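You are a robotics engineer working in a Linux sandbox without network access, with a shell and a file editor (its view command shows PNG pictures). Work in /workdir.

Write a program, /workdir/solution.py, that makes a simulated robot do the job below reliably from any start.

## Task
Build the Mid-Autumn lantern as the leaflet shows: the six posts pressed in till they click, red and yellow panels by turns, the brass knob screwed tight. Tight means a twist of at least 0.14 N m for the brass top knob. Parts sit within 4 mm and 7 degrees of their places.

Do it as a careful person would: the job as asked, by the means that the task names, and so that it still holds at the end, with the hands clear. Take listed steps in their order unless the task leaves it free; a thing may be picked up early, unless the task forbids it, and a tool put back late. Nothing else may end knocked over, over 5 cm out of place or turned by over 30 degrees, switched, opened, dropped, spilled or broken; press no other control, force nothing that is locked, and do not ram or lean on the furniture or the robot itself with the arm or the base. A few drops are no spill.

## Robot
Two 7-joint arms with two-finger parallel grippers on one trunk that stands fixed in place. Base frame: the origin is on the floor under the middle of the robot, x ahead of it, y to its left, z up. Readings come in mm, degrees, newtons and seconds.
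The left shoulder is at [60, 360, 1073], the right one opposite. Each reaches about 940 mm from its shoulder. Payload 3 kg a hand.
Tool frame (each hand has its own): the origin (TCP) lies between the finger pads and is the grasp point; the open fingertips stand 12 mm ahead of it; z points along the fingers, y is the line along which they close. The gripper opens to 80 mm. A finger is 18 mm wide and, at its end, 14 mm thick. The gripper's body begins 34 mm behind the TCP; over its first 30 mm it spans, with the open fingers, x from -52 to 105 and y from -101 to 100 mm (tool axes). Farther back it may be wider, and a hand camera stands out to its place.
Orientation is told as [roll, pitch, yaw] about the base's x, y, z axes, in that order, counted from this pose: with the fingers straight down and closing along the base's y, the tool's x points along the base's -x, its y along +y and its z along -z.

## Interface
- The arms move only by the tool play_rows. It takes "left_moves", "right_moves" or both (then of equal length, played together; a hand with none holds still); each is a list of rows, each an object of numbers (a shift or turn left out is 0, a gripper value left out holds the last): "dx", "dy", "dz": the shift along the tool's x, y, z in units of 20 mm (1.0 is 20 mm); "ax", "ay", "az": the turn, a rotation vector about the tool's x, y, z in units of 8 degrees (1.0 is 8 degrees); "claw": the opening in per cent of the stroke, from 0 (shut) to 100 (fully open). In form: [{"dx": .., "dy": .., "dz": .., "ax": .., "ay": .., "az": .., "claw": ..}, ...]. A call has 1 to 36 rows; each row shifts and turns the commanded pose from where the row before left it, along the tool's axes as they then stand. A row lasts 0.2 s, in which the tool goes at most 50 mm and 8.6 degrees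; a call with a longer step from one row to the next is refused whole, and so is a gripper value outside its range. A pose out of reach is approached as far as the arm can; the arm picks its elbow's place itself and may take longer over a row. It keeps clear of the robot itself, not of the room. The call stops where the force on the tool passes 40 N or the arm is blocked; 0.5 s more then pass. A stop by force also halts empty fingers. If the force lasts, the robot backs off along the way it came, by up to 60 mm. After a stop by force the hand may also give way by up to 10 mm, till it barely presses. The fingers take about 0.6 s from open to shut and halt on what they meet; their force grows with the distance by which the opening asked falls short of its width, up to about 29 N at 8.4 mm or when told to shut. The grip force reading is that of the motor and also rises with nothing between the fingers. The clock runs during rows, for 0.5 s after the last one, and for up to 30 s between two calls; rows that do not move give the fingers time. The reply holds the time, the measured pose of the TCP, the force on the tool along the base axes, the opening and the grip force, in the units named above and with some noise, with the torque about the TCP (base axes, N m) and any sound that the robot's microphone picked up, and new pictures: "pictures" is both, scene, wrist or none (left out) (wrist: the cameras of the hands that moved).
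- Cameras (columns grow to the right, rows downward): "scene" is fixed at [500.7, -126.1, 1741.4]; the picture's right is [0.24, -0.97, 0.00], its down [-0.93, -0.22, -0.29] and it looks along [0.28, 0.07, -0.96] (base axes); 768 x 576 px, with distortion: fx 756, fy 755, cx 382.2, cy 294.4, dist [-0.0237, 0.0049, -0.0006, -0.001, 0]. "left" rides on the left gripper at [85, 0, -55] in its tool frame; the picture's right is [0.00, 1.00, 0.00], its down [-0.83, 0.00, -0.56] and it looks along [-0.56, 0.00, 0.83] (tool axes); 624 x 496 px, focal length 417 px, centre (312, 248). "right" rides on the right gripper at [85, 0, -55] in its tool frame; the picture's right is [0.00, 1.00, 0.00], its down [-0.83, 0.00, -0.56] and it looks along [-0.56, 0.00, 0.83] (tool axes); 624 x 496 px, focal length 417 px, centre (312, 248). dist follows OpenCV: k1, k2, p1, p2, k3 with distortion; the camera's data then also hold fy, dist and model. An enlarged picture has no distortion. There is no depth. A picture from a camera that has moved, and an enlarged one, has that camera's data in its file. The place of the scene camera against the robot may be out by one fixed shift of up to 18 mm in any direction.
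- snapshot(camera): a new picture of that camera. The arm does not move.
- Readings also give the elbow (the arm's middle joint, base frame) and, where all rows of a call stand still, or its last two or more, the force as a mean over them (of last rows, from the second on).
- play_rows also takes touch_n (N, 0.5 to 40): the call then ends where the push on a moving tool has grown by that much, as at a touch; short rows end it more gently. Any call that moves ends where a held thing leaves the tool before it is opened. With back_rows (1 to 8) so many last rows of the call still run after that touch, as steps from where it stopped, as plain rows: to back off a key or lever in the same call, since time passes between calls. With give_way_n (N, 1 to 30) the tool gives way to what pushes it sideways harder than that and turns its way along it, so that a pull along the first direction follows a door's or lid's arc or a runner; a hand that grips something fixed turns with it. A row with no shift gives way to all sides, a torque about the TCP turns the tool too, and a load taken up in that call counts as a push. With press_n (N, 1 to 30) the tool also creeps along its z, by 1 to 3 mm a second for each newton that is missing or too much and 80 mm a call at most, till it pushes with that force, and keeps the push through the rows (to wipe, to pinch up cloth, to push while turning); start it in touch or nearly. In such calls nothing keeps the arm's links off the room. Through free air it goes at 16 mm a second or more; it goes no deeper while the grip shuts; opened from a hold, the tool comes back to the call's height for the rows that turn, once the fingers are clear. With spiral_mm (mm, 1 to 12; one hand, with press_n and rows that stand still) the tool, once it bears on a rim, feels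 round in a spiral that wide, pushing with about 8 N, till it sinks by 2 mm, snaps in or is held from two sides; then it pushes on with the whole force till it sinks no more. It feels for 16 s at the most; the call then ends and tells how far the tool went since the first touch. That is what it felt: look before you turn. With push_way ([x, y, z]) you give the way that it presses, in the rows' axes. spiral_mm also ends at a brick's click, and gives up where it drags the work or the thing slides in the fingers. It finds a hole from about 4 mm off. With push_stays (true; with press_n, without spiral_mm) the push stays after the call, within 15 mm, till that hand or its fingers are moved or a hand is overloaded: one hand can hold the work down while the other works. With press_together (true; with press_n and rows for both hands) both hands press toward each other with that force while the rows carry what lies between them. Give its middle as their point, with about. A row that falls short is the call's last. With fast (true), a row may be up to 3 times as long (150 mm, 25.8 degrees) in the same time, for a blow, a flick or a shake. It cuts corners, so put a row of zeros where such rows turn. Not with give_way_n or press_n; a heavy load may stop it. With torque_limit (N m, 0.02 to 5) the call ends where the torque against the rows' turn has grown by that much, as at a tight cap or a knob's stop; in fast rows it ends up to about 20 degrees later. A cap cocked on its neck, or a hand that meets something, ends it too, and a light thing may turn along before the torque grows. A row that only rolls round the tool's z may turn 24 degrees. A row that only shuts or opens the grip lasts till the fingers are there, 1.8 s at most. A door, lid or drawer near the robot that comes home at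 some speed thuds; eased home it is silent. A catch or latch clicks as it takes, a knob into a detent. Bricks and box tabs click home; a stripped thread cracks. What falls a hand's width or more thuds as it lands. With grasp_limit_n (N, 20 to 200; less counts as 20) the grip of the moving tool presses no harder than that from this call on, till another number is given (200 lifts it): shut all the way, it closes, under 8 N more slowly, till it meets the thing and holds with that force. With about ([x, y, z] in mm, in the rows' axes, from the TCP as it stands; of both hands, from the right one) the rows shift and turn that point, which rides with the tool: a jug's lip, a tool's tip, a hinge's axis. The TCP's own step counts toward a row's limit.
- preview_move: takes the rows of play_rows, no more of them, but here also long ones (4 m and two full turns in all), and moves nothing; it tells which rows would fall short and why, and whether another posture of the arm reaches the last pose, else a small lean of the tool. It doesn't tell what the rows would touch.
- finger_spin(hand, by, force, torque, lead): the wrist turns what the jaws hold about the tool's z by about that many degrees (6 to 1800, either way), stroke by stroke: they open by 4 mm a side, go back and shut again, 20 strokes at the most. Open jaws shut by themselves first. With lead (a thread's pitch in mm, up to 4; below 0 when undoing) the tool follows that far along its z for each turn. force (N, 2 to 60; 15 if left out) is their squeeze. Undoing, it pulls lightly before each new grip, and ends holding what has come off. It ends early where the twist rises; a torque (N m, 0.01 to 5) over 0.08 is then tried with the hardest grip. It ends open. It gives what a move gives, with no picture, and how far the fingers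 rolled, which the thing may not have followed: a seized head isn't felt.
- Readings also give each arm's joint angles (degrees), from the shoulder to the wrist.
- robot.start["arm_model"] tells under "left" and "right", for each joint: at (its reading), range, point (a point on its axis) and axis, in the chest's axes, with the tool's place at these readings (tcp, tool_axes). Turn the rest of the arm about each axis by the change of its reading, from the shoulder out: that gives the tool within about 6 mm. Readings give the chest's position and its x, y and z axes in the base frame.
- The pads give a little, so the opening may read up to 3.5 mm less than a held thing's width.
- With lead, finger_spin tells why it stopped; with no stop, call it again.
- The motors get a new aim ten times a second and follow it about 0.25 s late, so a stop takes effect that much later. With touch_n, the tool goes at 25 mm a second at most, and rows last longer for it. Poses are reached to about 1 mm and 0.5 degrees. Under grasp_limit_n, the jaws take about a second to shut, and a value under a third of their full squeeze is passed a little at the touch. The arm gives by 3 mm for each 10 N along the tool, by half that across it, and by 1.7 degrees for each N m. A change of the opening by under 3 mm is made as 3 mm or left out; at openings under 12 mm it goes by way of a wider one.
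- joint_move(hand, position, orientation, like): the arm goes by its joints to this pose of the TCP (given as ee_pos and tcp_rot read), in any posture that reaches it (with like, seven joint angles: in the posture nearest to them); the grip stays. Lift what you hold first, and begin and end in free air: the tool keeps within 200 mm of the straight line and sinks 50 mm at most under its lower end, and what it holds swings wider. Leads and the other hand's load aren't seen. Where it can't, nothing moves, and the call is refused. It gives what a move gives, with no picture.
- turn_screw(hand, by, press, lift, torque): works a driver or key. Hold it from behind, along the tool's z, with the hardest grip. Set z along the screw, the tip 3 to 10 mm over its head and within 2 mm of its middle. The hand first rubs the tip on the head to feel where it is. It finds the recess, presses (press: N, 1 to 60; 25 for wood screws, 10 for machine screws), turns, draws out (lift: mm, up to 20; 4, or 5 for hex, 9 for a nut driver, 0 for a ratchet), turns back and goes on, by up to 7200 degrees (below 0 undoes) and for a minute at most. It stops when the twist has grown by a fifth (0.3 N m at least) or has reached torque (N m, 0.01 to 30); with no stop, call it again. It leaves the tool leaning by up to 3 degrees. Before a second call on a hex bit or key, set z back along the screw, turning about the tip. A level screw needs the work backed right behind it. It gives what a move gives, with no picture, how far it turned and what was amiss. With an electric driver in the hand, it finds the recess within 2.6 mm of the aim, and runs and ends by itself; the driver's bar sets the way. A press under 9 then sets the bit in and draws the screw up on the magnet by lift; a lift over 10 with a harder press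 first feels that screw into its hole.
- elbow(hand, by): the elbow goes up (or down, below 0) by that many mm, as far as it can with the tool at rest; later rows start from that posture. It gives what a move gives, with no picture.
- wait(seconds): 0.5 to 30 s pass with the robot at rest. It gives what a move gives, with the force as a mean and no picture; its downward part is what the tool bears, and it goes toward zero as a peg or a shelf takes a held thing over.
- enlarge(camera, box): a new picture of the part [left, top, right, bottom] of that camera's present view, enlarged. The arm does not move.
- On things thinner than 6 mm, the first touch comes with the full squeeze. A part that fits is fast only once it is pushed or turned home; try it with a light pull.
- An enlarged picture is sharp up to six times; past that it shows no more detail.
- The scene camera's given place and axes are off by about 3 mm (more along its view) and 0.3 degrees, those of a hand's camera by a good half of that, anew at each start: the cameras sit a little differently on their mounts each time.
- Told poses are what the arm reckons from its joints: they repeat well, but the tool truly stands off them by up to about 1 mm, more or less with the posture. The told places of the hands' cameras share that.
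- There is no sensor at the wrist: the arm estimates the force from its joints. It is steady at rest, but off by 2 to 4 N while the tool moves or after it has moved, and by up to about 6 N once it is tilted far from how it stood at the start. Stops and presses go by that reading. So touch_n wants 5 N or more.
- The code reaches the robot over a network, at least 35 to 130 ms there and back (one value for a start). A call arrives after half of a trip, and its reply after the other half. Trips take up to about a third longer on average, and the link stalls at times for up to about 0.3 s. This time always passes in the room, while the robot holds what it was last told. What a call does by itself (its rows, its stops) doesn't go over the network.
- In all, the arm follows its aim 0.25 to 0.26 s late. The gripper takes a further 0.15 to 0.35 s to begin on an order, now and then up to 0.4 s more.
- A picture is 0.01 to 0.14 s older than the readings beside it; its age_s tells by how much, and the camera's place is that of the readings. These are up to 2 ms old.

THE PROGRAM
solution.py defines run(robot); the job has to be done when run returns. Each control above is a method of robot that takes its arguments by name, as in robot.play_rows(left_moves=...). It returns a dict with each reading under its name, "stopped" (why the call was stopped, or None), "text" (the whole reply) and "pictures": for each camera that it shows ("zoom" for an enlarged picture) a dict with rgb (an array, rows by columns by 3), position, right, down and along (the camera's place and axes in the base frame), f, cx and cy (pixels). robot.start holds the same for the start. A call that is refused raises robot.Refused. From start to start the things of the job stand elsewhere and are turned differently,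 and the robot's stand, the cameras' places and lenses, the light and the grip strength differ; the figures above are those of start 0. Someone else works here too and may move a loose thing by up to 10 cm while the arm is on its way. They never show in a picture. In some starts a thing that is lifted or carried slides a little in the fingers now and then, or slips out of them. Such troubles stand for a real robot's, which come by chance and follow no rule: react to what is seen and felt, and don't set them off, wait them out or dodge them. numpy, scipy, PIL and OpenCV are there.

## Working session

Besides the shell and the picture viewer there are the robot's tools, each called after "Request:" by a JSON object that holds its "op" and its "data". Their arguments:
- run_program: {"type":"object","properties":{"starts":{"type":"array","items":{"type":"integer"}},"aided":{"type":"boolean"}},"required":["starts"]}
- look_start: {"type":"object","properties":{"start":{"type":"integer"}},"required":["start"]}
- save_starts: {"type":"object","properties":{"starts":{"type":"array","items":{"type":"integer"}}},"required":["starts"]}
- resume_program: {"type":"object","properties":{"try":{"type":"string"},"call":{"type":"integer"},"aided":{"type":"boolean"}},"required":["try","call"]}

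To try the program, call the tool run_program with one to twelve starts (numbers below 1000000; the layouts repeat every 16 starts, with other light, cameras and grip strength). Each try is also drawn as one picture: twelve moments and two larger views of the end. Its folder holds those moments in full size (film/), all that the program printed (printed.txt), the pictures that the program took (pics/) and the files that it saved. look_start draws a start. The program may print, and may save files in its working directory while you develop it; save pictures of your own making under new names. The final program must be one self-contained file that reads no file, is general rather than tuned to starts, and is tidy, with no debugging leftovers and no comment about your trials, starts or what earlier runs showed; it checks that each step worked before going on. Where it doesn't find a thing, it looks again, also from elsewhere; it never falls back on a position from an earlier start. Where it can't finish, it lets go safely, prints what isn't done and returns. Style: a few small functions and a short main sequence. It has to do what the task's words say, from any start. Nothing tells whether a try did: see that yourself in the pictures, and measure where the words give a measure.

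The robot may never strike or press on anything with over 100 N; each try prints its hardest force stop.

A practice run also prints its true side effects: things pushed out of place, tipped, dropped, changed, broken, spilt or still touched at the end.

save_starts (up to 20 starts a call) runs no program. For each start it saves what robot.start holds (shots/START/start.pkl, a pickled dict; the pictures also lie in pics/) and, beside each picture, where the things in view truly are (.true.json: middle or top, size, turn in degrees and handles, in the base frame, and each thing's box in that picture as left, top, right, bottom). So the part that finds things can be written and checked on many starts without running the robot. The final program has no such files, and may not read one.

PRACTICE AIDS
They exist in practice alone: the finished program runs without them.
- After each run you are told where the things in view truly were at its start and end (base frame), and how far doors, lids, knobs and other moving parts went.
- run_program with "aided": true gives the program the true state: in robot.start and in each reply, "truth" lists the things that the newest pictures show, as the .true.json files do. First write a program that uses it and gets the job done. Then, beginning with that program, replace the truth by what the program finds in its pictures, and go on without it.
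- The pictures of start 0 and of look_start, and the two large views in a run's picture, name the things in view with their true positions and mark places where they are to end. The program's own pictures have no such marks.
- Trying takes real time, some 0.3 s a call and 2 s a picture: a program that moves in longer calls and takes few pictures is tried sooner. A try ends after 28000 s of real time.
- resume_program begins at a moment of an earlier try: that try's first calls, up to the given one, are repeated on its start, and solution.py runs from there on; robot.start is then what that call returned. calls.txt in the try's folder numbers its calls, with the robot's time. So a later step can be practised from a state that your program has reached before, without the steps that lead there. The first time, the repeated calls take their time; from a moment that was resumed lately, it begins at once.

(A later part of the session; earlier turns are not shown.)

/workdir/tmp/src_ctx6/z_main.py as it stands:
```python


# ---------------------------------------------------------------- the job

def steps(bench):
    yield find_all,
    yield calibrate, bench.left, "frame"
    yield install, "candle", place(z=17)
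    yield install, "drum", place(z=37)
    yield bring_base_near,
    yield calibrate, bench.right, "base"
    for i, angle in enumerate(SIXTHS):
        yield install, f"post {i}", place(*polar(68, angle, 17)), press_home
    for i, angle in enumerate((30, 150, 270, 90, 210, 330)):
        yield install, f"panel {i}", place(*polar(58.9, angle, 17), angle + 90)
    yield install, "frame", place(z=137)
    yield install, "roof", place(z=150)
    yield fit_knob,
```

```bash
cd /workdir; cat tmp/h1.py tmp/par.sh dev/cases.py
```

```text
exec(open('dev/load.py').read())
import time,io,contextlib
C=pickle.load(open('tmp/cases.pkl','rb'))
for i in [int(a) for a in sys.argv[1:]]:
    run,name,ns,t,dump=C[i]; vs=[view(run,n) for n in ns]; b=Bench(FakeRobot()); d=pickle.load(open(f'runs/{run}/{dump}.pkl','rb'))['bench']; b.things=d['things']
    if 'lying knob' in b.things: b.things['knob']=None,b.things.pop('lying knob')[1]@place(-9.5,0,11,pitch=90)
    last=d['lost'][name]; cloud=b.cloud(); out=[]
    for k in range(3):
        with contextlib.redirect_stdout(io.StringIO()): at,s=hunt(vs,name,around(last[:3,3],220),cloud)
        c=apply(at,(0,0,BULK[kind(name)][:,2].max()/2)); cloud=np.vstack([cloud,bulk(name,at)])
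        if norm(c-t['centre'])<25: out.append(f'*{s:.2f} {(c-t["centre"]).round().astype(int)} tilt {tilt(at):.0f}/{t["tilt"]}'); break
        T=[x for l in open(f'runs/{run}/truth.txt') if int(l.split(' ',1)[0]) in ns for x in eval(l.split(' ',1)[1]) if kind(name) in x['name'] and 'rack' not in x['name']]
        other=min(norm(c-x['centre']) for x in T)
        out.append(f'other {s:.2f}' if other<6 else f'FALSE {s:.2f} z{c[2]:.0f} t{tilt(at):.0f} d{other:.0f}')
    print(i,name,*out,sep=' ',flush=True)
# par.sh script a b c ... : splits the arguments over two processes
export OMP_NUM_THREADS=1 OPENBLAS_NUM_THREADS=1; s=$1; shift; A=(); B=(); i=0
for x in "$@"; do if ((i++%2)); then B+=($x); else A+=($x); fi; done
timeout 570 python $s ${A[@]} > tmp/pa.txt 2>&1 & timeout 570 python $s ${B[@]} > tmp/pb.txt 2>&1; wait; cat tmp/pa.txt tmp/pb.txt | sort -s -n -k1,1
# cases.py : fallen-thing cases -> tmp/cases.pkl : (run,name,last place,view numbers,truth,bench dump)
exec(open('/workdir/dev/load.py').read())
import os
C=[]
def truths(run): return {int(l.split(' ',1)[0]):eval(l.split(' ',1)[1]) for l in open(f'/workdir/runs/{run}/truth.txt')}
for d in sorted(glob.glob('/workdir/runs/033_start*')):
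    run=d.split('/')[-1]; T=truths(run); old=[]
    for l in open(d+'/full.txt'):
        m=re.match(r'LOST (\D+?)( \d)? (\S+) \[(.*)\] (\d+) (\d+)',l)
        if not m or 'knob' in m[1]: continue
        ns=[n for n in T if int(m[5])<n<=int(m[6])]; ts={}
        for n in ns:
            for t in T[n]:
                if m[1] in t['name'] and 'rack' not in t['name'] and (t['tilt']>8 or m[1] not in('post','panel')) and not any(norm(np.subtract(t['centre'],o))<12 for o in old): ts[tuple(np.round(t['centre'],-1))]=t
        old+=[t['centre'] for t in ts.values()]
        ts=[t for t in ts.values() if t['centre'][2]>700]
        if ts: C.append((run,m[1]+(m[2] or ''),ns,ts[0],f'slost{m[5]}'))
for run,name,ns,near,dump in (('032_start61','post 1',[185,188,194,197],(725,-200),'slost181'),('036_start71','candle',[40,44,47],(693,63),'st47'),('036_start75','candle',[40,44,47],(568,112),'st47'),('036_start77','post 1',[188,191,207,210,213],(763,-305),'slost201'),('036_start79','panel 4',[417,420,425,428],(691,-266),'slost414')):
    T=truths(run); ts=[t for n in ns for t in T[n] if kind(name) in t['name'] and 'rack' not in t['name'] and t['tilt']>12]
    C.append((run,name,ns,min(ts,key=lambda t:norm(np.subtract(t['centre'][:2],near))),dump))
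C.sort(key=lambda c:c[1][:4]); pickle.dump(C,open('/workdir/tmp/cases.pkl','wb')); ims=[]
for i,(run,name,ns,t,dump) in enumerate(C):
    vs=[view(run,n) for n in ns]; v=min(vs,key=lambda v:norm(v.pixels(np.array(t['centre']))-(312,200)))
    u=np.clip(v.pixels(np.array(t['centre'])),(125,100),(499,396)).astype(int); im=v.raw[u[1]-100:u[1]+100,u[0]-125:u[0]+125].copy()
    cv2.putText(im,str(i),(3,18),0,.6,(0,0,255),2); ims.append(im)
sheet(ims,'tmp/m.png',6,.42); print(len(C))
```

```bash
cd /workdir && wc -l src/*.py && cat dev/final.py
```

```text
   80 src/a_geometry.py
  180 src/b_vision.py
  123 src/c_parts.py
  129 src/c_shapes.py
  244 src/d_hand.py
  216 src/e_bench.py
  176 src/f_carry.py
  114 src/f_room.py
  147 src/g_lantern.py
   65 src/h_recover.py
   60 src/z_main.py
 1534 total
# final.py : builds the clean solution.py (no development prints)
import glob,re
parts=[open(f).read() for f in sorted(glob.glob('/workdir/src/[a-y]_*.py'))]
text=re.sub(r'(?m)^ *print\(.*\n','',''.join(parts))+open('/workdir/src/z_main.py').read()
open('/workdir/solution.py','w').write(text); compile(text,'solution.py','exec'); print(text.count('\n'),'lines; longest',max(map(len,text.splitlines())))
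```

```bash
cd /workdir && cat src/a_geometry.py src/b_vision.py
```

```text
"""Builds the Mid-Autumn lantern: candle, drum, posts, panels, frame, roof, knob.

Lengths are in mm and angles in degrees. The place of a thing is a 4x4 matrix whose origin
is the middle of its foot. A pose of a hand is (x, y, z, yaw, pitch, roll).
"""
import itertools
from collections import namedtuple
from contextlib import suppress

import cv2
import numpy as np
from numpy.linalg import inv, norm
from scipy.optimize import least_squares
from scipy.spatial import KDTree
from scipy.spatial.transform import Rotation

TABLE, TABLE_EDGE = 720.0, 540.0  # height of its top, and x of its front
SIXTHS = range(0, 360, 60)
NOWHERE = np.zeros((0, 3))


class Trouble(Exception):
    """A step did not work."""


class NoWay(Trouble):
    """There is no room or reach for a move; nothing has been touched."""


# ---------------------------------------------------------------- geometry

def place(x=0.0, y=0.0, z=0.0, yaw=0.0, pitch=0.0, roll=0.0):
    matrix = np.eye(4)
    matrix[:3, :3] = Rotation.from_euler("xyz", [roll, pitch, yaw], degrees=True).as_matrix()
    matrix[:3, 3] = x, y, z
    return matrix


def places(points, turns):
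    matrices = np.tile(np.eye(4), (len(points), 1, 1))
    matrices[:, :3, 3], matrices[:, :3, :3] = points, turns.as_matrix()
    return matrices


def tool(pose):
    return place(*pose) @ np.diag([-1.0, 1.0, -1.0, 1.0])


def apply(matrix, points):
    return np.asarray(points, float) @ matrix[:3, :3].T + matrix[:3, 3]


def heading(vector):
    return np.degrees(np.arctan2(vector[1], vector[0]))


def tilt(at):
    return np.degrees(np.arccos(np.clip(at[2, 2], -1, 1)))


def wrap(angle, period=360):
    return (angle + period / 2) % period - period / 2


def polar(radius, angle, z=0.0):
    angle = np.radians(angle)
    return np.stack(np.broadcast_arrays(radius * np.cos(angle), radius * np.sin(angle), z), -1)


def ring(radius, z, count=12, start=0):
    return polar(radius, start + np.arange(count) * 360 / count, z)


def grid(xs, ys, zs):
    return np.array(list(itertools.product(*map(np.atleast_1d, (xs, ys, zs)))), float)


def unit(vectors):
    return vectors / (norm(vectors, axis=-1, keepdims=True) + 1e-9)


# ---------------------------------------------------------------- pictures

class View:
    """A picture, with the means to tell where a point shows in it and what colour is there."""

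    def __init__(self, picture, white, mount):
        self.told_eye = np.array(picture["position"], float)
        self.told_axes = np.array([picture["right"], picture["down"], picture["along"]], float)
        self.f, self.centre = picture["f"], np.array([picture["cx"], picture["cy"]]) - 0.5
        self.rgb = cv2.GaussianBlur((picture["rgb"] + np.float32(8)) / np.float32(white), (0, 0), 0.9)
        self.size = np.array(self.rgb.shape[1::-1])
        self.correct(mount)
        r, g, b = np.log(self.rgb).transpose(2, 0, 1)
        above = lambda value, limit, blur: np.clip((value - limit) / blur + 0.5, 0, 1)
        warmth = r - g + 0.1 * above(self.rgb[..., 0] * white[0], 252, 10)  # red is the first to be overexposed
        self.colours = {
            "red": above(r - g + 0.9 * np.minimum(b - g, 0), 0.13, 0.08),
            "green": above(g - r, 0.13, 0.1),
            "gold": above(g - b, 0.25, 0.12) * above(warmth, 0.05, 0.08),
            "white": above(g, -0.15, 0.1) * above(warmth, 0.045, 0.04) * above(b - g, -0.25, 0.1),
        }
        self.colours["brass"] = np.maximum(self.colours["gold"], self.colours["white"])  # it may gleam
        self.colours["bare"] = above(-np.hypot(r - g, b - g), -0.13, 0.06) * (1 - self.colours["white"])

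    def correct(self, mount):
        self.eye = self.told_eye + mount[:3] @ self.told_axes
        self.axes = Rotation.from_rotvec(mount[3:], degrees=True).as_matrix() @ self.told_axes

    def pixels(self, points):
        local = (points - self.eye) @ self.axes.T
        return self.centre + self.f * local[..., :2] / np.maximum(local[..., 2:], 1)

    def shows(self, pixels):
        return ((pixels >= 1) & (pixels <= self.size - 2)).all(-1)

    def colour(self, name, points):
        """How much each point has the named colour; NaN where it is out of sight or behind the open fingers."""
        pixels = self.pixels(points)
        across, down = np.moveaxis((pixels - self.centre) / self.f, -1, 0)
        u, v = np.moveaxis(np.clip(pixels + 0.5, 0, self.size - 1).astype(int), -1, 0)
        return np.where(self.shows(pixels) & ((down < 0.27) | (abs(across) < 0.36)), self.colours[name][v, u], np.nan)


def table_colour(picture):
    pixels = picture["rgb"][100:350].reshape(-1, 3) + 8.0
    white = np.median(pixels, 0)
    for limit in (0.2, 0.1, 0.07):
        white = np.median(pixels[np.ptp(np.log(pixels / white), axis=1) < limit], 0)
    return white


def likeness(views, marks, spots):
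    """For each spot (x, y, yaw): how well the marks (colour, weight, points) match, up to 1."""
    cos, sin = np.cos(np.radians(spots[:, 2:])), np.sin(np.radians(spots[:, 2:]))
    score = 0
    for colour, weight, (x, y, z) in [(c, w, p.T) for c, w, p in marks]:
        points = np.stack(np.broadcast_arrays(
            spots[:, :1] + cos * x - sin * y, spots[:, 1:2] + sin * x + cos * y, TABLE + z), -1)
        found = np.hstack([view.colour(colour, points) for view in views])
        match = np.nansum(found if weight > 0 else 1 - found, 1)
        score += abs(weight) * match / np.maximum(np.isfinite(found).sum(1), 0.9 * len(x))
    return score / sum(abs(weight) for _, weight, _ in marks)


def search(views, name, area, yaw=0, taken=NOWHERE):
    """The place on the table where a thing's marks match best, turned least from the yaw, and how well they do."""
    period, marks = MARKS[name]
    spots = grid(np.arange(*area[0], 5), np.arange(*area[1], 5), 0)
    seed = likeness(views, marks[:1], spots) * (KDTree(taken[:, :2]).query(spots[:, :2])[0] > 12)
    spots = spots[np.argsort(-seed)[:1 + (seed > 0.7 * seed.max()).sum()]]
    spots = (spots[:, None] + grid(0, 0, yaw + np.arange(-period / 2, period / 2, 6))).reshape(-1, 3)
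    for step in (2.5, 1.2, 0.6, 0):
        scores = np.hstack([likeness(views, marks, spots[i:i + 4000]) for i in range(0, len(spots), 4000)])
        best = spots[np.argsort(-scores)[:30]]
        around = (-step, 0, step)
        spots = (best[:, None] + grid(around, around, around if period > 6 else 0)).reshape(-1, 3)
    return place(*best[0, :2], TABLE, best[0, 2]), scores.max()


# An edge is a row of: point (3), direction (3), radius, tone (3), facing (3).
# Seen from the camera the thing lies to the left of the direction and is stronger in the tone.
# With a radius the point lies on an axis, and the edge is the outline of a rod round it.
# An edge with a facing shows only from that side.

def edges(points, directions, tone, radius=0.0, facing=(0, 0, 0)):
    rows = np.zeros((len(points), 13))
    rows[:, :3], rows[:, 3:6], rows[:, 6], rows[:, 7:10], rows[:, 10:] = points, directions, radius, tone, facing
    return rows


def circle(radius, z, tone, count=32, middle=(0, 0, 0), side=0):
    """A rim seen from above; with side 1 only its near half, with -1 only its far half."""
    facing = side * ring(1, 0, count)
    return edges(ring(radius, z, count) + middle, ring(1, 0, count, 90), tone, facing=facing)


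def line(start, end, tone, count=12, radius=0.0):
    return edges(np.linspace(start, end, count), unit(np.subtract(end, start)), tone, radius)


def rod(radius, low, high, tone, count=12):
    ends = (0, 0, low), (0, 0, high)
    return np.vstack([line(*ends, tone, count, radius), line(*ends[::-1], tone, count, radius)])


def outline(view, model, at):
    """The pixels of a model's edges, the way out of the thing there, and pixels per mm; for one place or many."""
    points, along, facing = (model[:, i:i + 3] @ at[..., :3, :3].swapaxes(-1, -2) for i in (0, 3, 10))
    points = points + at[..., None, :3, 3]
    sight = points - view.eye
    points = points + model[:, 6:7] * unit(np.cross(sight, along))
    pixels = view.pixels(points)
    tangent = unit(view.pixels(points + 0.01 * along) - pixels)
    shown = view.shows(pixels) & ((sight * facing).sum(-1) <= 0)
    return pixels, tangent[..., ::-1] * (-1, 1), shown * view.f / np.maximum(sight @ view.axes[2], 1)


def tones(view, pixels, weights):
    u, v = np.moveaxis(pixels, -1, 0).astype("f4")
    return (cv2.remap(view.rgb, u, v, cv2.INTER_LINEAR, borderMode=cv2.BORDER_REPLICATE) * weights).sum(2)


def trace(view, model, at, window):
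    """Looks for each edge within the window (mm). Gives pixel, normal, mm per pixel (0: not seen) and if in view."""
    pixels, normals, scale = outline(view, model, at)
    reach = np.maximum(window * scale, 2)[:, None]
    stride = np.ceil(reach / 9)
    steps = np.arange(-11, 12) * stride
    profile = tones(view, pixels[:, None] + normals[:, None] * steps[..., None], model[:, None, 7:10])
    drop, steps = profile[:, :-2] - profile[:, 2:], steps[:, 1:-1]
    peak = np.argmax(np.where(abs(steps) <= reach, drop * np.exp(-0.5 * (steps / reach) ** 2), -9), 1)
    a, b, c = (drop[np.arange(len(peak)), peak + i] for i in (-1, 0, 1))
    offset = stride[:, 0] * (peak - 10 + np.clip(0.5 * (a - c) / (a - 2 * b + c - 1e-9), -0.5, 0.5))
    seen = (b > 0.9 * np.maximum(a, c)) & (b > 0.035) & (scale > 0)
    return pixels + normals * offset[:, None], normals, seen / np.maximum(scale, 1e-9), scale > 0


def shifted(view, model, at, reach):
    """The place within reach (mm) along the thing's x and y where its edges show best."""
    pixels, normals, scale = outline(view, model, at)
    slopes = [outline(view, model, at @ place(*step))[0] - pixels for step in ((1, 0), (0, 1))]
    shifts = grid(np.arange(-reach, reach, 0.35), np.arange(-reach, reach, 0.35), 0)
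    pixels = pixels + np.tensordot(shifts[:, :2], slopes, 1)
    span = normals * np.maximum(0.3 * scale, 1.5)[:, None]
    drop = tones(view, pixels - span, model[:, 7:10]) - tones(view, pixels + span, model[:, 7:10])
    return at @ place(*shifts[np.argmax((np.clip(drop, -0.03, 0.12) * (scale > 0)).sum(1))])


def fit(views, model, at, play, window=4.0, mount=None):
    """Fits a model's edges to the pictures.

    play tells how far the thing may be from its given place: along and about its own x, y, z.
    With mount, the camera's mounting is fitted too. Gives the place and the share of edges that agree.
    """
    play = np.r_[play, np.zeros(6) if mount is None else (2, 2, 2, 0.5, 0.5, 0.5)]
    free, first_mount = play > 0, np.copy(mount)

    def unpack(x):
        full = np.zeros(12)
        full[free] = x * play[free]
        if mount is not None:
            mount[:] = first_mount + full[6:]
            for view in views:
                view.correct(mount)
        return at @ place(*full[:3], *full[5:2:-1])

    def gaps(x):
        now = unpack(x)
        return np.concatenate([((outline(view, model, now)[0] - found) * normals).sum(1) * scale
                               for view, (found, normals, scale, _) in zip(views, traces)])

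    x = np.zeros(free.sum())
    for width in window * np.array([1, 0.7, 0.45, 0.25, 0.15]) + 0.2:
        traces = [trace(view, model, unpack(x), width) for view in views]
        soft = lambda gap: width / 4 * np.sign(gap) * np.sqrt(np.log1p((4 * gap / width) ** 2))
        x = least_squares(lambda x: np.r_[soft(gaps(x)), 0.15 * x], x, diff_step=1e-4, x_scale=1 / play[free]).x
    seen, shown = (np.concatenate([t[i] for t in traces]) for i in (2, 3))
    agree = (seen > 0) & (abs(gaps(x)) < 0.25 + 0.5 * seen)
    return unpack(x), agree.sum() / max(shown.sum(), 0.4 * len(shown))
```

```bash
cd /workdir && cat src/c_parts.py src/c_shapes.py
```

```text
# ---------------------------------------------------------------- what the parts look like

POST_SEATS = np.arange(-2.5, 3) * 42
PANEL_SEATS = np.arange(-2.5, 3) * 38

# name: (period of its yaw, [(colour, weight, points)]); a weight below 0 means "not this colour".
# The first mark holds at any yaw.
MARKS = {
    "base": (60, [("red", 1, np.vstack([ring(20, 17, 3), ring(42, 17)])),
                  ("brass", 1, np.vstack([ring(8, 0, 6) + c for c in ring(68, 29, 6)])),
                  ("red", -1, np.vstack([ring(100, 8, 6), ring(86, 8, 6, 30)]))]),
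    "frame": (60, [("red", 0.3, ring(8, 14, 6)),
                   ("red", 2, np.vstack([ring(r, 7, 6) for r in (25, 45, 60)] + [ring(59, 7, 6, 30)])),
                   ("bare", 1, np.vstack([ring(38, 4, 6, 30), ring(76, 4, 6, 30)]))]),
    "roof": (1, [("green", 2, np.vstack([ring(73, 5, 17), ring(50, 16, 17)])),
                 ("brass", 0.5, ring(8, 42, 6)), ("green", -1, ring(86, 3, 17))]),
    "drum": (1, [("brass", 1.5, np.vstack([ring(13, 67, 7), ring(23, 67, 11)])),
                 ("brass", -1, ring(33, 67)), ("bare", -0.5, ring(18, 5, 6)), ("bare", 0.5, ring(42, 0))]),
    "candle": (1, [("white", 1, np.vstack([ring(6, 84, 6), ring(15, 14, 7)])),
                   ("gold", 1, grid(0, 0, (30, 38, 46, 54))), ("gold", -1, ring(16, 14)),
                   ("bare", -1, ring(15, 14)), ("bare", 1, ring(28, 7))]),
    "knob": (1, [("gold", 1, np.vstack([ring(0, 11, 1), ring(6, 11, 6)])), ("bare", 1, ring(25, 8, 16))]),
    "post rack": (180, [("gold", 0.5, ring(16, 12, 6)),
                        ("gold", 1, grid((0, -17, 17), np.arange(-3, 4) * 40, 12)),
                        ("gold", 2, grid(0, POST_SEATS, (60, 90, 115, 128))),
                        ("gold", -2, grid(0, np.arange(-3, 4) * 42, (100, 125))),
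                        ("gold", -1, grid((-30, 30), np.arange(-3, 4) * 45, 6))]),
    "panel rack": (180, [("bare", -0.5, ring(25, 12, 8)),
                         ("gold", 2, grid((-31, 31), np.arange(-3, 4) * 36, 12)),
                         ("bare", -1, grid((-20, 20), PANEL_SEATS, (60, 100))),
                         ("gold", 1, grid((-20, 0, 20), PANEL_SEATS, 121)),
                         ("bare", 1, grid((-41, 41), np.arange(-3, 4) * 36, 6)),
                         ("bare", 1, grid((-25, 0, 25), (-121, 121), 6))]),
}

# Tones: weights of red, green and blue.
LIGHT, DARK, WARM, RED, BRASS, STEEL = np.array(
    [(0.4, 0.4, 0.2), (-0.4, -0.4, -0.2), (1.5, 0, -1.5), (1.5, -1.5, 0), (0, 1, 0), (0.5, -1.5, 1.5)])


def turned(model, at):
    rows = model.copy()
    rows[:, :3] = apply(at, model[:, :3])
    rows[:, 3:6], rows[:, 10:] = model[:, 3:6] @ at[:3, :3].T, model[:, 10:] @ at[:3, :3].T
    return rows


def six(model):
    return np.vstack([turned(model, place(yaw=angle)) for angle in SIXTHS])


def joint(x):
    """The dark line across a panel's top bar."""
    return np.vstack([line((x - 0.3, -1.3, 115.5), (x - 0.3, 1.3, 115.5), LIGHT, 6),
                      line((x + 0.3, 1.3, 115.5), (x + 0.3, -1.3, 115.5), LIGHT, 6)])


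EDGES = {
    "base": six(circle(9.3, 29, BRASS, 20, (68, 0, 0))),
    "frame": np.vstack([six(np.vstack([circle(4, 8, -RED - LIGHT, 12, (68, 0, 0)),
                                       line((62, 20.5, 8), (48.8, 43.4, 8), RED, 8)])),
                        circle(3.2, 14, DARK, 24)]),
    "roof": np.vstack([circle(79, 3, -RED, 53), circle(3.2, 42, DARK, 20)]),
    "drum": np.vstack([circle(27, 67, LIGHT, 40), circle(3.05, 79, DARK)]),
    "candle": np.vstack([circle(9, 84, LIGHT), circle(3.05, 84, DARK), circle(19, 14, LIGHT, side=1)]),
    "rod": np.vstack([rod(2.5, 197, 203, STEEL, 8), circle(2.2, 203.5, STEEL, 24, side=-1)]),
    "knob": np.vstack([circle(11, 18, WARM), circle(11, 0.3, WARM, 24, side=1), circle(1, 32, LIGHT, 12)]),
    "held knob": np.vstack([circle(11, 0.3, WARM + DARK, 48, side=1), circle(1, 32, WARM, 12, side=-1)]
                           + [rod(radius, z, z + 0.1, WARM, 1) for radius, z in ((4.1, 26), (3.1, 28), (2.1, 30))]),
    "post": np.vstack([rod(6, 25, 116, WARM, 16), rod(3.4, 122, 126, WARM, 3)] + [
        circle(6, node + edge, LIGHT * edge, 24, side=1) for node in (41, 83) for edge in (-0.8, 0.8)]),
    "panel": np.vstack([line((-22, -2, 115), (22, -2, 115), LIGHT, 8), line((22, 2, 115), (-22, 2, 115), LIGHT, 8),
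                        joint(-20), joint(20)]),
    "held panel": np.vstack([line((-23.5, -2, 2), (-23.5, -2, 112), LIGHT, 16), line((-23.5, 2, 112), (-23.5, 2, 2), LIGHT, 16),
                             line((-24, 1.3, 0.5), (-24, -1.3, 0.5), LIGHT, 10), joint(-20)]),
}

# ---------------------------------------------------------------- the room that the parts take

def tube(radius, low, high):
    count = max(4, int(radius * 1.3))
    return np.vstack([ring(radius, z, count) for z in np.linspace(low, high, 2 + int((high - low) / 5))])


def box(low, high, step=7):
    return grid(*(np.linspace(a, b, 2 + int((b - a) / step)) if a < b else a for a, b in zip(low, high)))


def slab(x, y, low, high):
    return box((-x, -y, low), (x, y, high))


BULK = {
    "rod": tube(2.5, 17, 204),
    "base": np.vstack([tube(77, 5, 29), ring(83, 17, 6), ring(45, 17, 30)]),
    "candle": np.vstack([tube(19, 0, 14), tube(9, 14, 84)]),
    "drum": np.vstack([tube(27, 0, 67), ring(17, 67, 20), tube(8, 67, 79)]),
    "frame": np.vstack([ring(77, 8, 6), tube(11, 14, 14)] + [ring(r, 8, 6) for r in range(16, 75, 5)] + [ring(66, 8, 60)]),
    "roof": np.vstack([ring(r, 3 + (79 - r) * 0.42, int(r * 1.2)) for r in range(79, 15, -7)] + [tube(13, 29, 42)]),
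    "knob": np.vstack([tube(11, 0, 19), tube(3, 24, 32)]),
    "post": np.vstack([tube(6, 0, 120), tube(3.4, 123, 126), ring(1.2, 131, 4)]),
    "panel": slab(24, 2, 0, 116),
    "post rack": np.vstack([slab(22, 127, 5.5, 12)] + [ring(10, 28, 8) + (0, y, 0) for y in POST_SEATS]),
    "panel rack": np.vstack([slab(35, 114, 5.5, 12), slab(28, 105, 32, 32)]),
}

# How a fallen part lies, seen from the table under its middle.
LYING = {"candle": place(42, 0, 20, pitch=-98), "drum": place(40, 0, 26.5, pitch=-90), "knob": place(10, 0, 11, pitch=-90),
         "post": place(65, 0, 6, pitch=-90), "panel": place(0, 58, 2, roll=90)}

# The turns after which a part looks the same.
ROUND = np.array([place(yaw=yaw) for yaw in range(0, 360, 15)])
TURNS = {"base": [place()], "frame": ROUND[::4],
         "panel": [turn @ end for turn in ROUND[::12] for end in (place(), place(z=116, pitch=180))]}


def kind(name):
    return name.rstrip("0123456789 ")


def bulk(name, at):
    return apply(at, BULK[kind(name)])


# ---------------------------------------------------------------- finding a part that lies any way round

def dots(points, facing=(0, 0, 0)):
    return edges(points, 0, 0, facing=facing)


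def band(radius, z, count=12):
    return circle(radius, z, 0, count, side=1)


def faces(model):
    """The same on both faces of a panel."""
    model[:, 10:] = 0, 1, 0
    return np.vstack([model, turned(model, place(yaw=180))])


def panel_shape(silk):
    return [("red", silk, faces(dots(np.vstack([grid((-16, 16), 1, (17, 32, 48, 68, 84, 99)), grid(0, 1, (17, 37, 79, 99))])))),
            ("red", -silk, faces(dots(np.vstack([grid((-5, 5), 1, (53, 63)), grid(0, 1, (27, 58, 89))])))),
            ("gold", 0.5, dots(grid((-18, 0, 18), 0, (6, 110)))),
            ("edge", 2, faces(np.vstack([line((x, 2, 4), (x, 2, 112), 0, 7) for x in (-24, 24)]
                                        + [line((-20, 2, z), (20, 2, z), 0, 4) for z in (0, 116)])))]


# name: [(colour or "edge", weight, edges)]
SHAPES = {
    "candle": [("brass", 1, dots(grid(0, 0, (35, 50, 65, 78)))), ("gold", -0.5, dots(ring(13, 7, 6))),
               ("edge", 2, rod(9, 28, 81, 0, 7)), ("edge", 1, rod(19, 3, 11, 0, 2)),
               ("edge", 2, np.vstack([band(19, 0), band(19, 14), band(9, 84, 8)]))],
    "drum": [("red", 1, np.vstack([band(27, 2.5), band(27, 59.5)])), ("brass", 1, np.vstack([band(27, 65), dots(ring(18, 67, 6), (0, 0, 1))])),
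             ("edge", 2, rod(27, 3, 64, 0, 7)), ("edge", 2, np.vstack([band(27, 0), band(27, 67)]))],
    "knob": [("gold", 2, dots(np.vstack([ring(6, 4, 3), ring(6, 14, 3, 60), grid(0, 0, (22, 25, 28))]))),
             ("gold", -1.5, rod(15, 0, 30, 0, 5)), ("edge", 2, rod(11, 2, 16, 0, 4)),
             ("edge", 2, np.vstack([band(11, 0), circle(11, 18, 0, 12)])), ("edge", 0.5, np.vstack([rod(4, 26, 26.1, 0, 1), rod(2.5, 29, 29.1, 0, 1)]))],
    "post": [("gold", 2, dots(grid(0, 0, np.linspace(3, 126, 9)))), ("edge", 3, rod(6, 4, 116, 0, 10)),
             ("gold", -0.5, rod(9, 10, 110, 0, 5)), ("gold", -0.5, np.vstack([rod(5, 127, 131, 0, 2), rod(2, -7, -4, 0, 2)])),
             ("edge", 0.5, rod(3.4, 123, 126, 0, 2)), ("edge", 1, np.vstack([band(6, z, 8) for z in (0, 40, 84, 120)]))],
    "base": [("red", 1, dots(ring(45, 17))), ("brass", 1, six(dots(ring(8, 29, 3) + (68, 0, 0)))),
             ("edge", 2, six(np.vstack([circle(9.3, 29, 0, 4, (68, 0, 0)), line((72, 19, 17), (52, 54, 17), 0, 2)])))],
    "frame": [("red", 2, dots(np.vstack([ring(r, 7, 6) for r in (20, 40, 60)] + [ring(59, 7, 6, 30)]))),
              ("red", -1, dots(np.vstack([ring(38, 4, 6, 30), ring(76, 4, 6, 30)]))), ("edge", 2, six(line((60, 24, 8), (51, 40, 8), 0, 2)))],
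    "roof": [("green", 2, dots(np.vstack([ring(73, 5, 11), ring(50, 16, 7)]))), ("brass", 1, dots(ring(8, 42, 4))),
             ("edge", 2, circle(79, 3, 0, 17)), ("edge", 1, circle(13, 42, 0, 8))],
    **{f"panel {i}": panel_shape(1 if i < 3 else -1) for i in range(6)},
}


class Scene:
    """A view in which to look for a thing, with the depth of the known things that may hide it."""

    def __init__(self, view, cloud):
        self.view, self.fields = view, {}
        pixels, depth = view.pixels(cloud), (cloud - view.eye) @ view.axes[2]
        shown = view.shows(pixels) & (depth > 50)
        self.depth = np.full(view.size[::-1], 1e4, "f4")
        np.minimum.at(self.depth, tuple(pixels[shown, ::-1].round().astype(int).T), depth[shown])
        self.depth = cv2.erode(self.depth, np.ones([int(view.f / 48)] * 2))
        down, across = (np.indices(self.depth.shape) - view.centre[::-1, None, None]) / view.f
        self.depth[(down > 0.27) & (abs(across) > 0.36)] = 0

    def edge_field(self, blur):
        """For each pixel a complex number: its size tells how clear an edge is, its angle is twice the normal's."""
        if blur not in self.fields:
            width = blur * self.view.f / 350
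            smooth = cv2.GaussianBlur(np.log(self.view.rgb), (0, 0), width)
            field = ((np.gradient(smooth, axis=1) + 1j * np.gradient(smooth, axis=0)) ** 2).sum(2) * (1 + width ** 2)
            self.fields[blur] = field / (np.sqrt(abs(field)) + 0.05) ** 2
        return self.fields[blur]

    def match(self, colour, model, at, blur):
        pixels, normals, scale = outline(self.view, model, at)
        u, v = np.moveaxis(np.clip(pixels + 0.5, 0, self.view.size - 1).astype(int), -1, 0)
        if colour == "edge":
            found = (self.edge_field(blur)[v, u] * (normals @ (1, -1j)) ** 2).real
        else:
            found = self.view.colours[colour][v, u]
        return np.where(scale * (self.depth[v, u] + 15) > self.view.f, found, np.nan)


def resemblance(scenes, shape, at, blur):
    """For each of the places: how well the shape matches the scenes there."""
    score = 0
    for colour, weight, model in shape:
        found = np.hstack([scene.match(colour, model, at, blur) for scene in scenes])
        least = len(model) * (0.8 if model[:, 10:].any() else 2)
        score += abs(weight) * np.nansum(found if weight > 0 else 1 - found, 1) / np.maximum(np.isfinite(found).sum(1), least)
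    return score / sum(abs(weight) for _, weight, _ in shape)


def anneal(scenes, name, known, tried, posture, freedom):
    """Varies the best of the tried places less and less. Gives how well the best one matches, and the thing's place."""
    chance = np.random.default_rng(0)
    shape = [(colour, weight, turned(model, posture)) for colour, weight, model in SHAPES.get(name) or SHAPES[kind(name)]]
    body = apply(posture, chance.choice(BULK[kind(name)], 40) * grid((1, 0.5), (1, 0.5), [1] * 10))
    for spread in np.geomspace(8, 0.3, 12):
        blur = 3.5 if spread > 4 else 2 if spread > 1.5 else 0.7
        scores = np.hstack([resemblance(scenes, shape, tried[i:i + 2000], blur) for i in range(0, len(tried), 2000)])
        keep = np.argsort(-scores)[:3000]
        points = body @ tried[keep, :3, :3].swapaxes(1, 2) + tried[keep, None, :3, 3]
        inside = (known.query(points, distance_upper_bound=5)[0] < 3.5) | (points[..., 2] < TABLE - 2)
        scores = scores[keep] - 0.5 * inside.mean(1) - (kind(name) not in LYING) * (tried[keep, 2, 2] < 0)
        best = tried[keep[np.argsort(-scores)[:int((15 + 35 * freedom[0]) * spread)]]]
        shifts, turns = chance.normal(size=(2, 30 * len(best), 3)) * chance.random((2, 30 * len(best), 1)) * spread
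        changes = places(shifts * (1, 1, 2), Rotation.from_rotvec(turns * freedom * 1.5 / norm(body, axis=1).max()))
        changes[::7] = changes[::7] @ place(yaw=180, roll=180 * freedom[0])
        tried = np.vstack([best, np.repeat(best, 30, 0) @ changes])
    return scores.max() - 0.03 * freedom[0], best[0] @ posture


def hunt(views, name, area, cloud):
    """Tries a thing standing, lying and aslant wherever something unknown shows. Gives its place and how well it matches."""
    chance, scenes, known = np.random.default_rng(0), [Scene(view, cloud) for view in views], KDTree(cloud)
    spots = grid(np.arange(*area[0], 5), np.arange(*area[1], 5), np.arange(TABLE + 3, TABLE + 210, 5))
    bare = np.array([view.colour("bare", spots) for view in views])
    spots = spots[(np.nansum(1 - bare, 0) > 1.5) & (np.nansum(bare, 0) < 0.5) & (known.query(spots, distance_upper_bound=9)[0] > 5)]
    if len(views) < 2 or not len(spots):
        return place(), 0
    middle = place(z=-BULK[kind(name)][:, 2].max() / 2)
    postures = [middle] + [LYING[kind(name)] * (1, 1, 1, 0) @ middle + np.diag([0, 0, 0, 1])] if kind(name) in LYING else [middle]
    level = places(chance.choice(spots, 30000), Rotation.from_rotvec(chance.random((30000, 3)) * (0, 0, 2 * np.pi)))
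    aslant = places(chance.choice(spots, 100000), Rotation.random(100000, chance))
    found = [anneal(scenes, name, known, level, posture, (0, 0, 1)) for posture in postures]
    found.append(anneal(scenes, name, known, aslant, middle, (1, 1, 1)))
    print("      postures", [round(score, 2) for score, _ in found])
    score, at = max(found, key=lambda pair: pair[0])
    height = bulk(name, at)[:, 2].min() - TABLE
    return place(z=-height * (height < 5)) @ at, score
```

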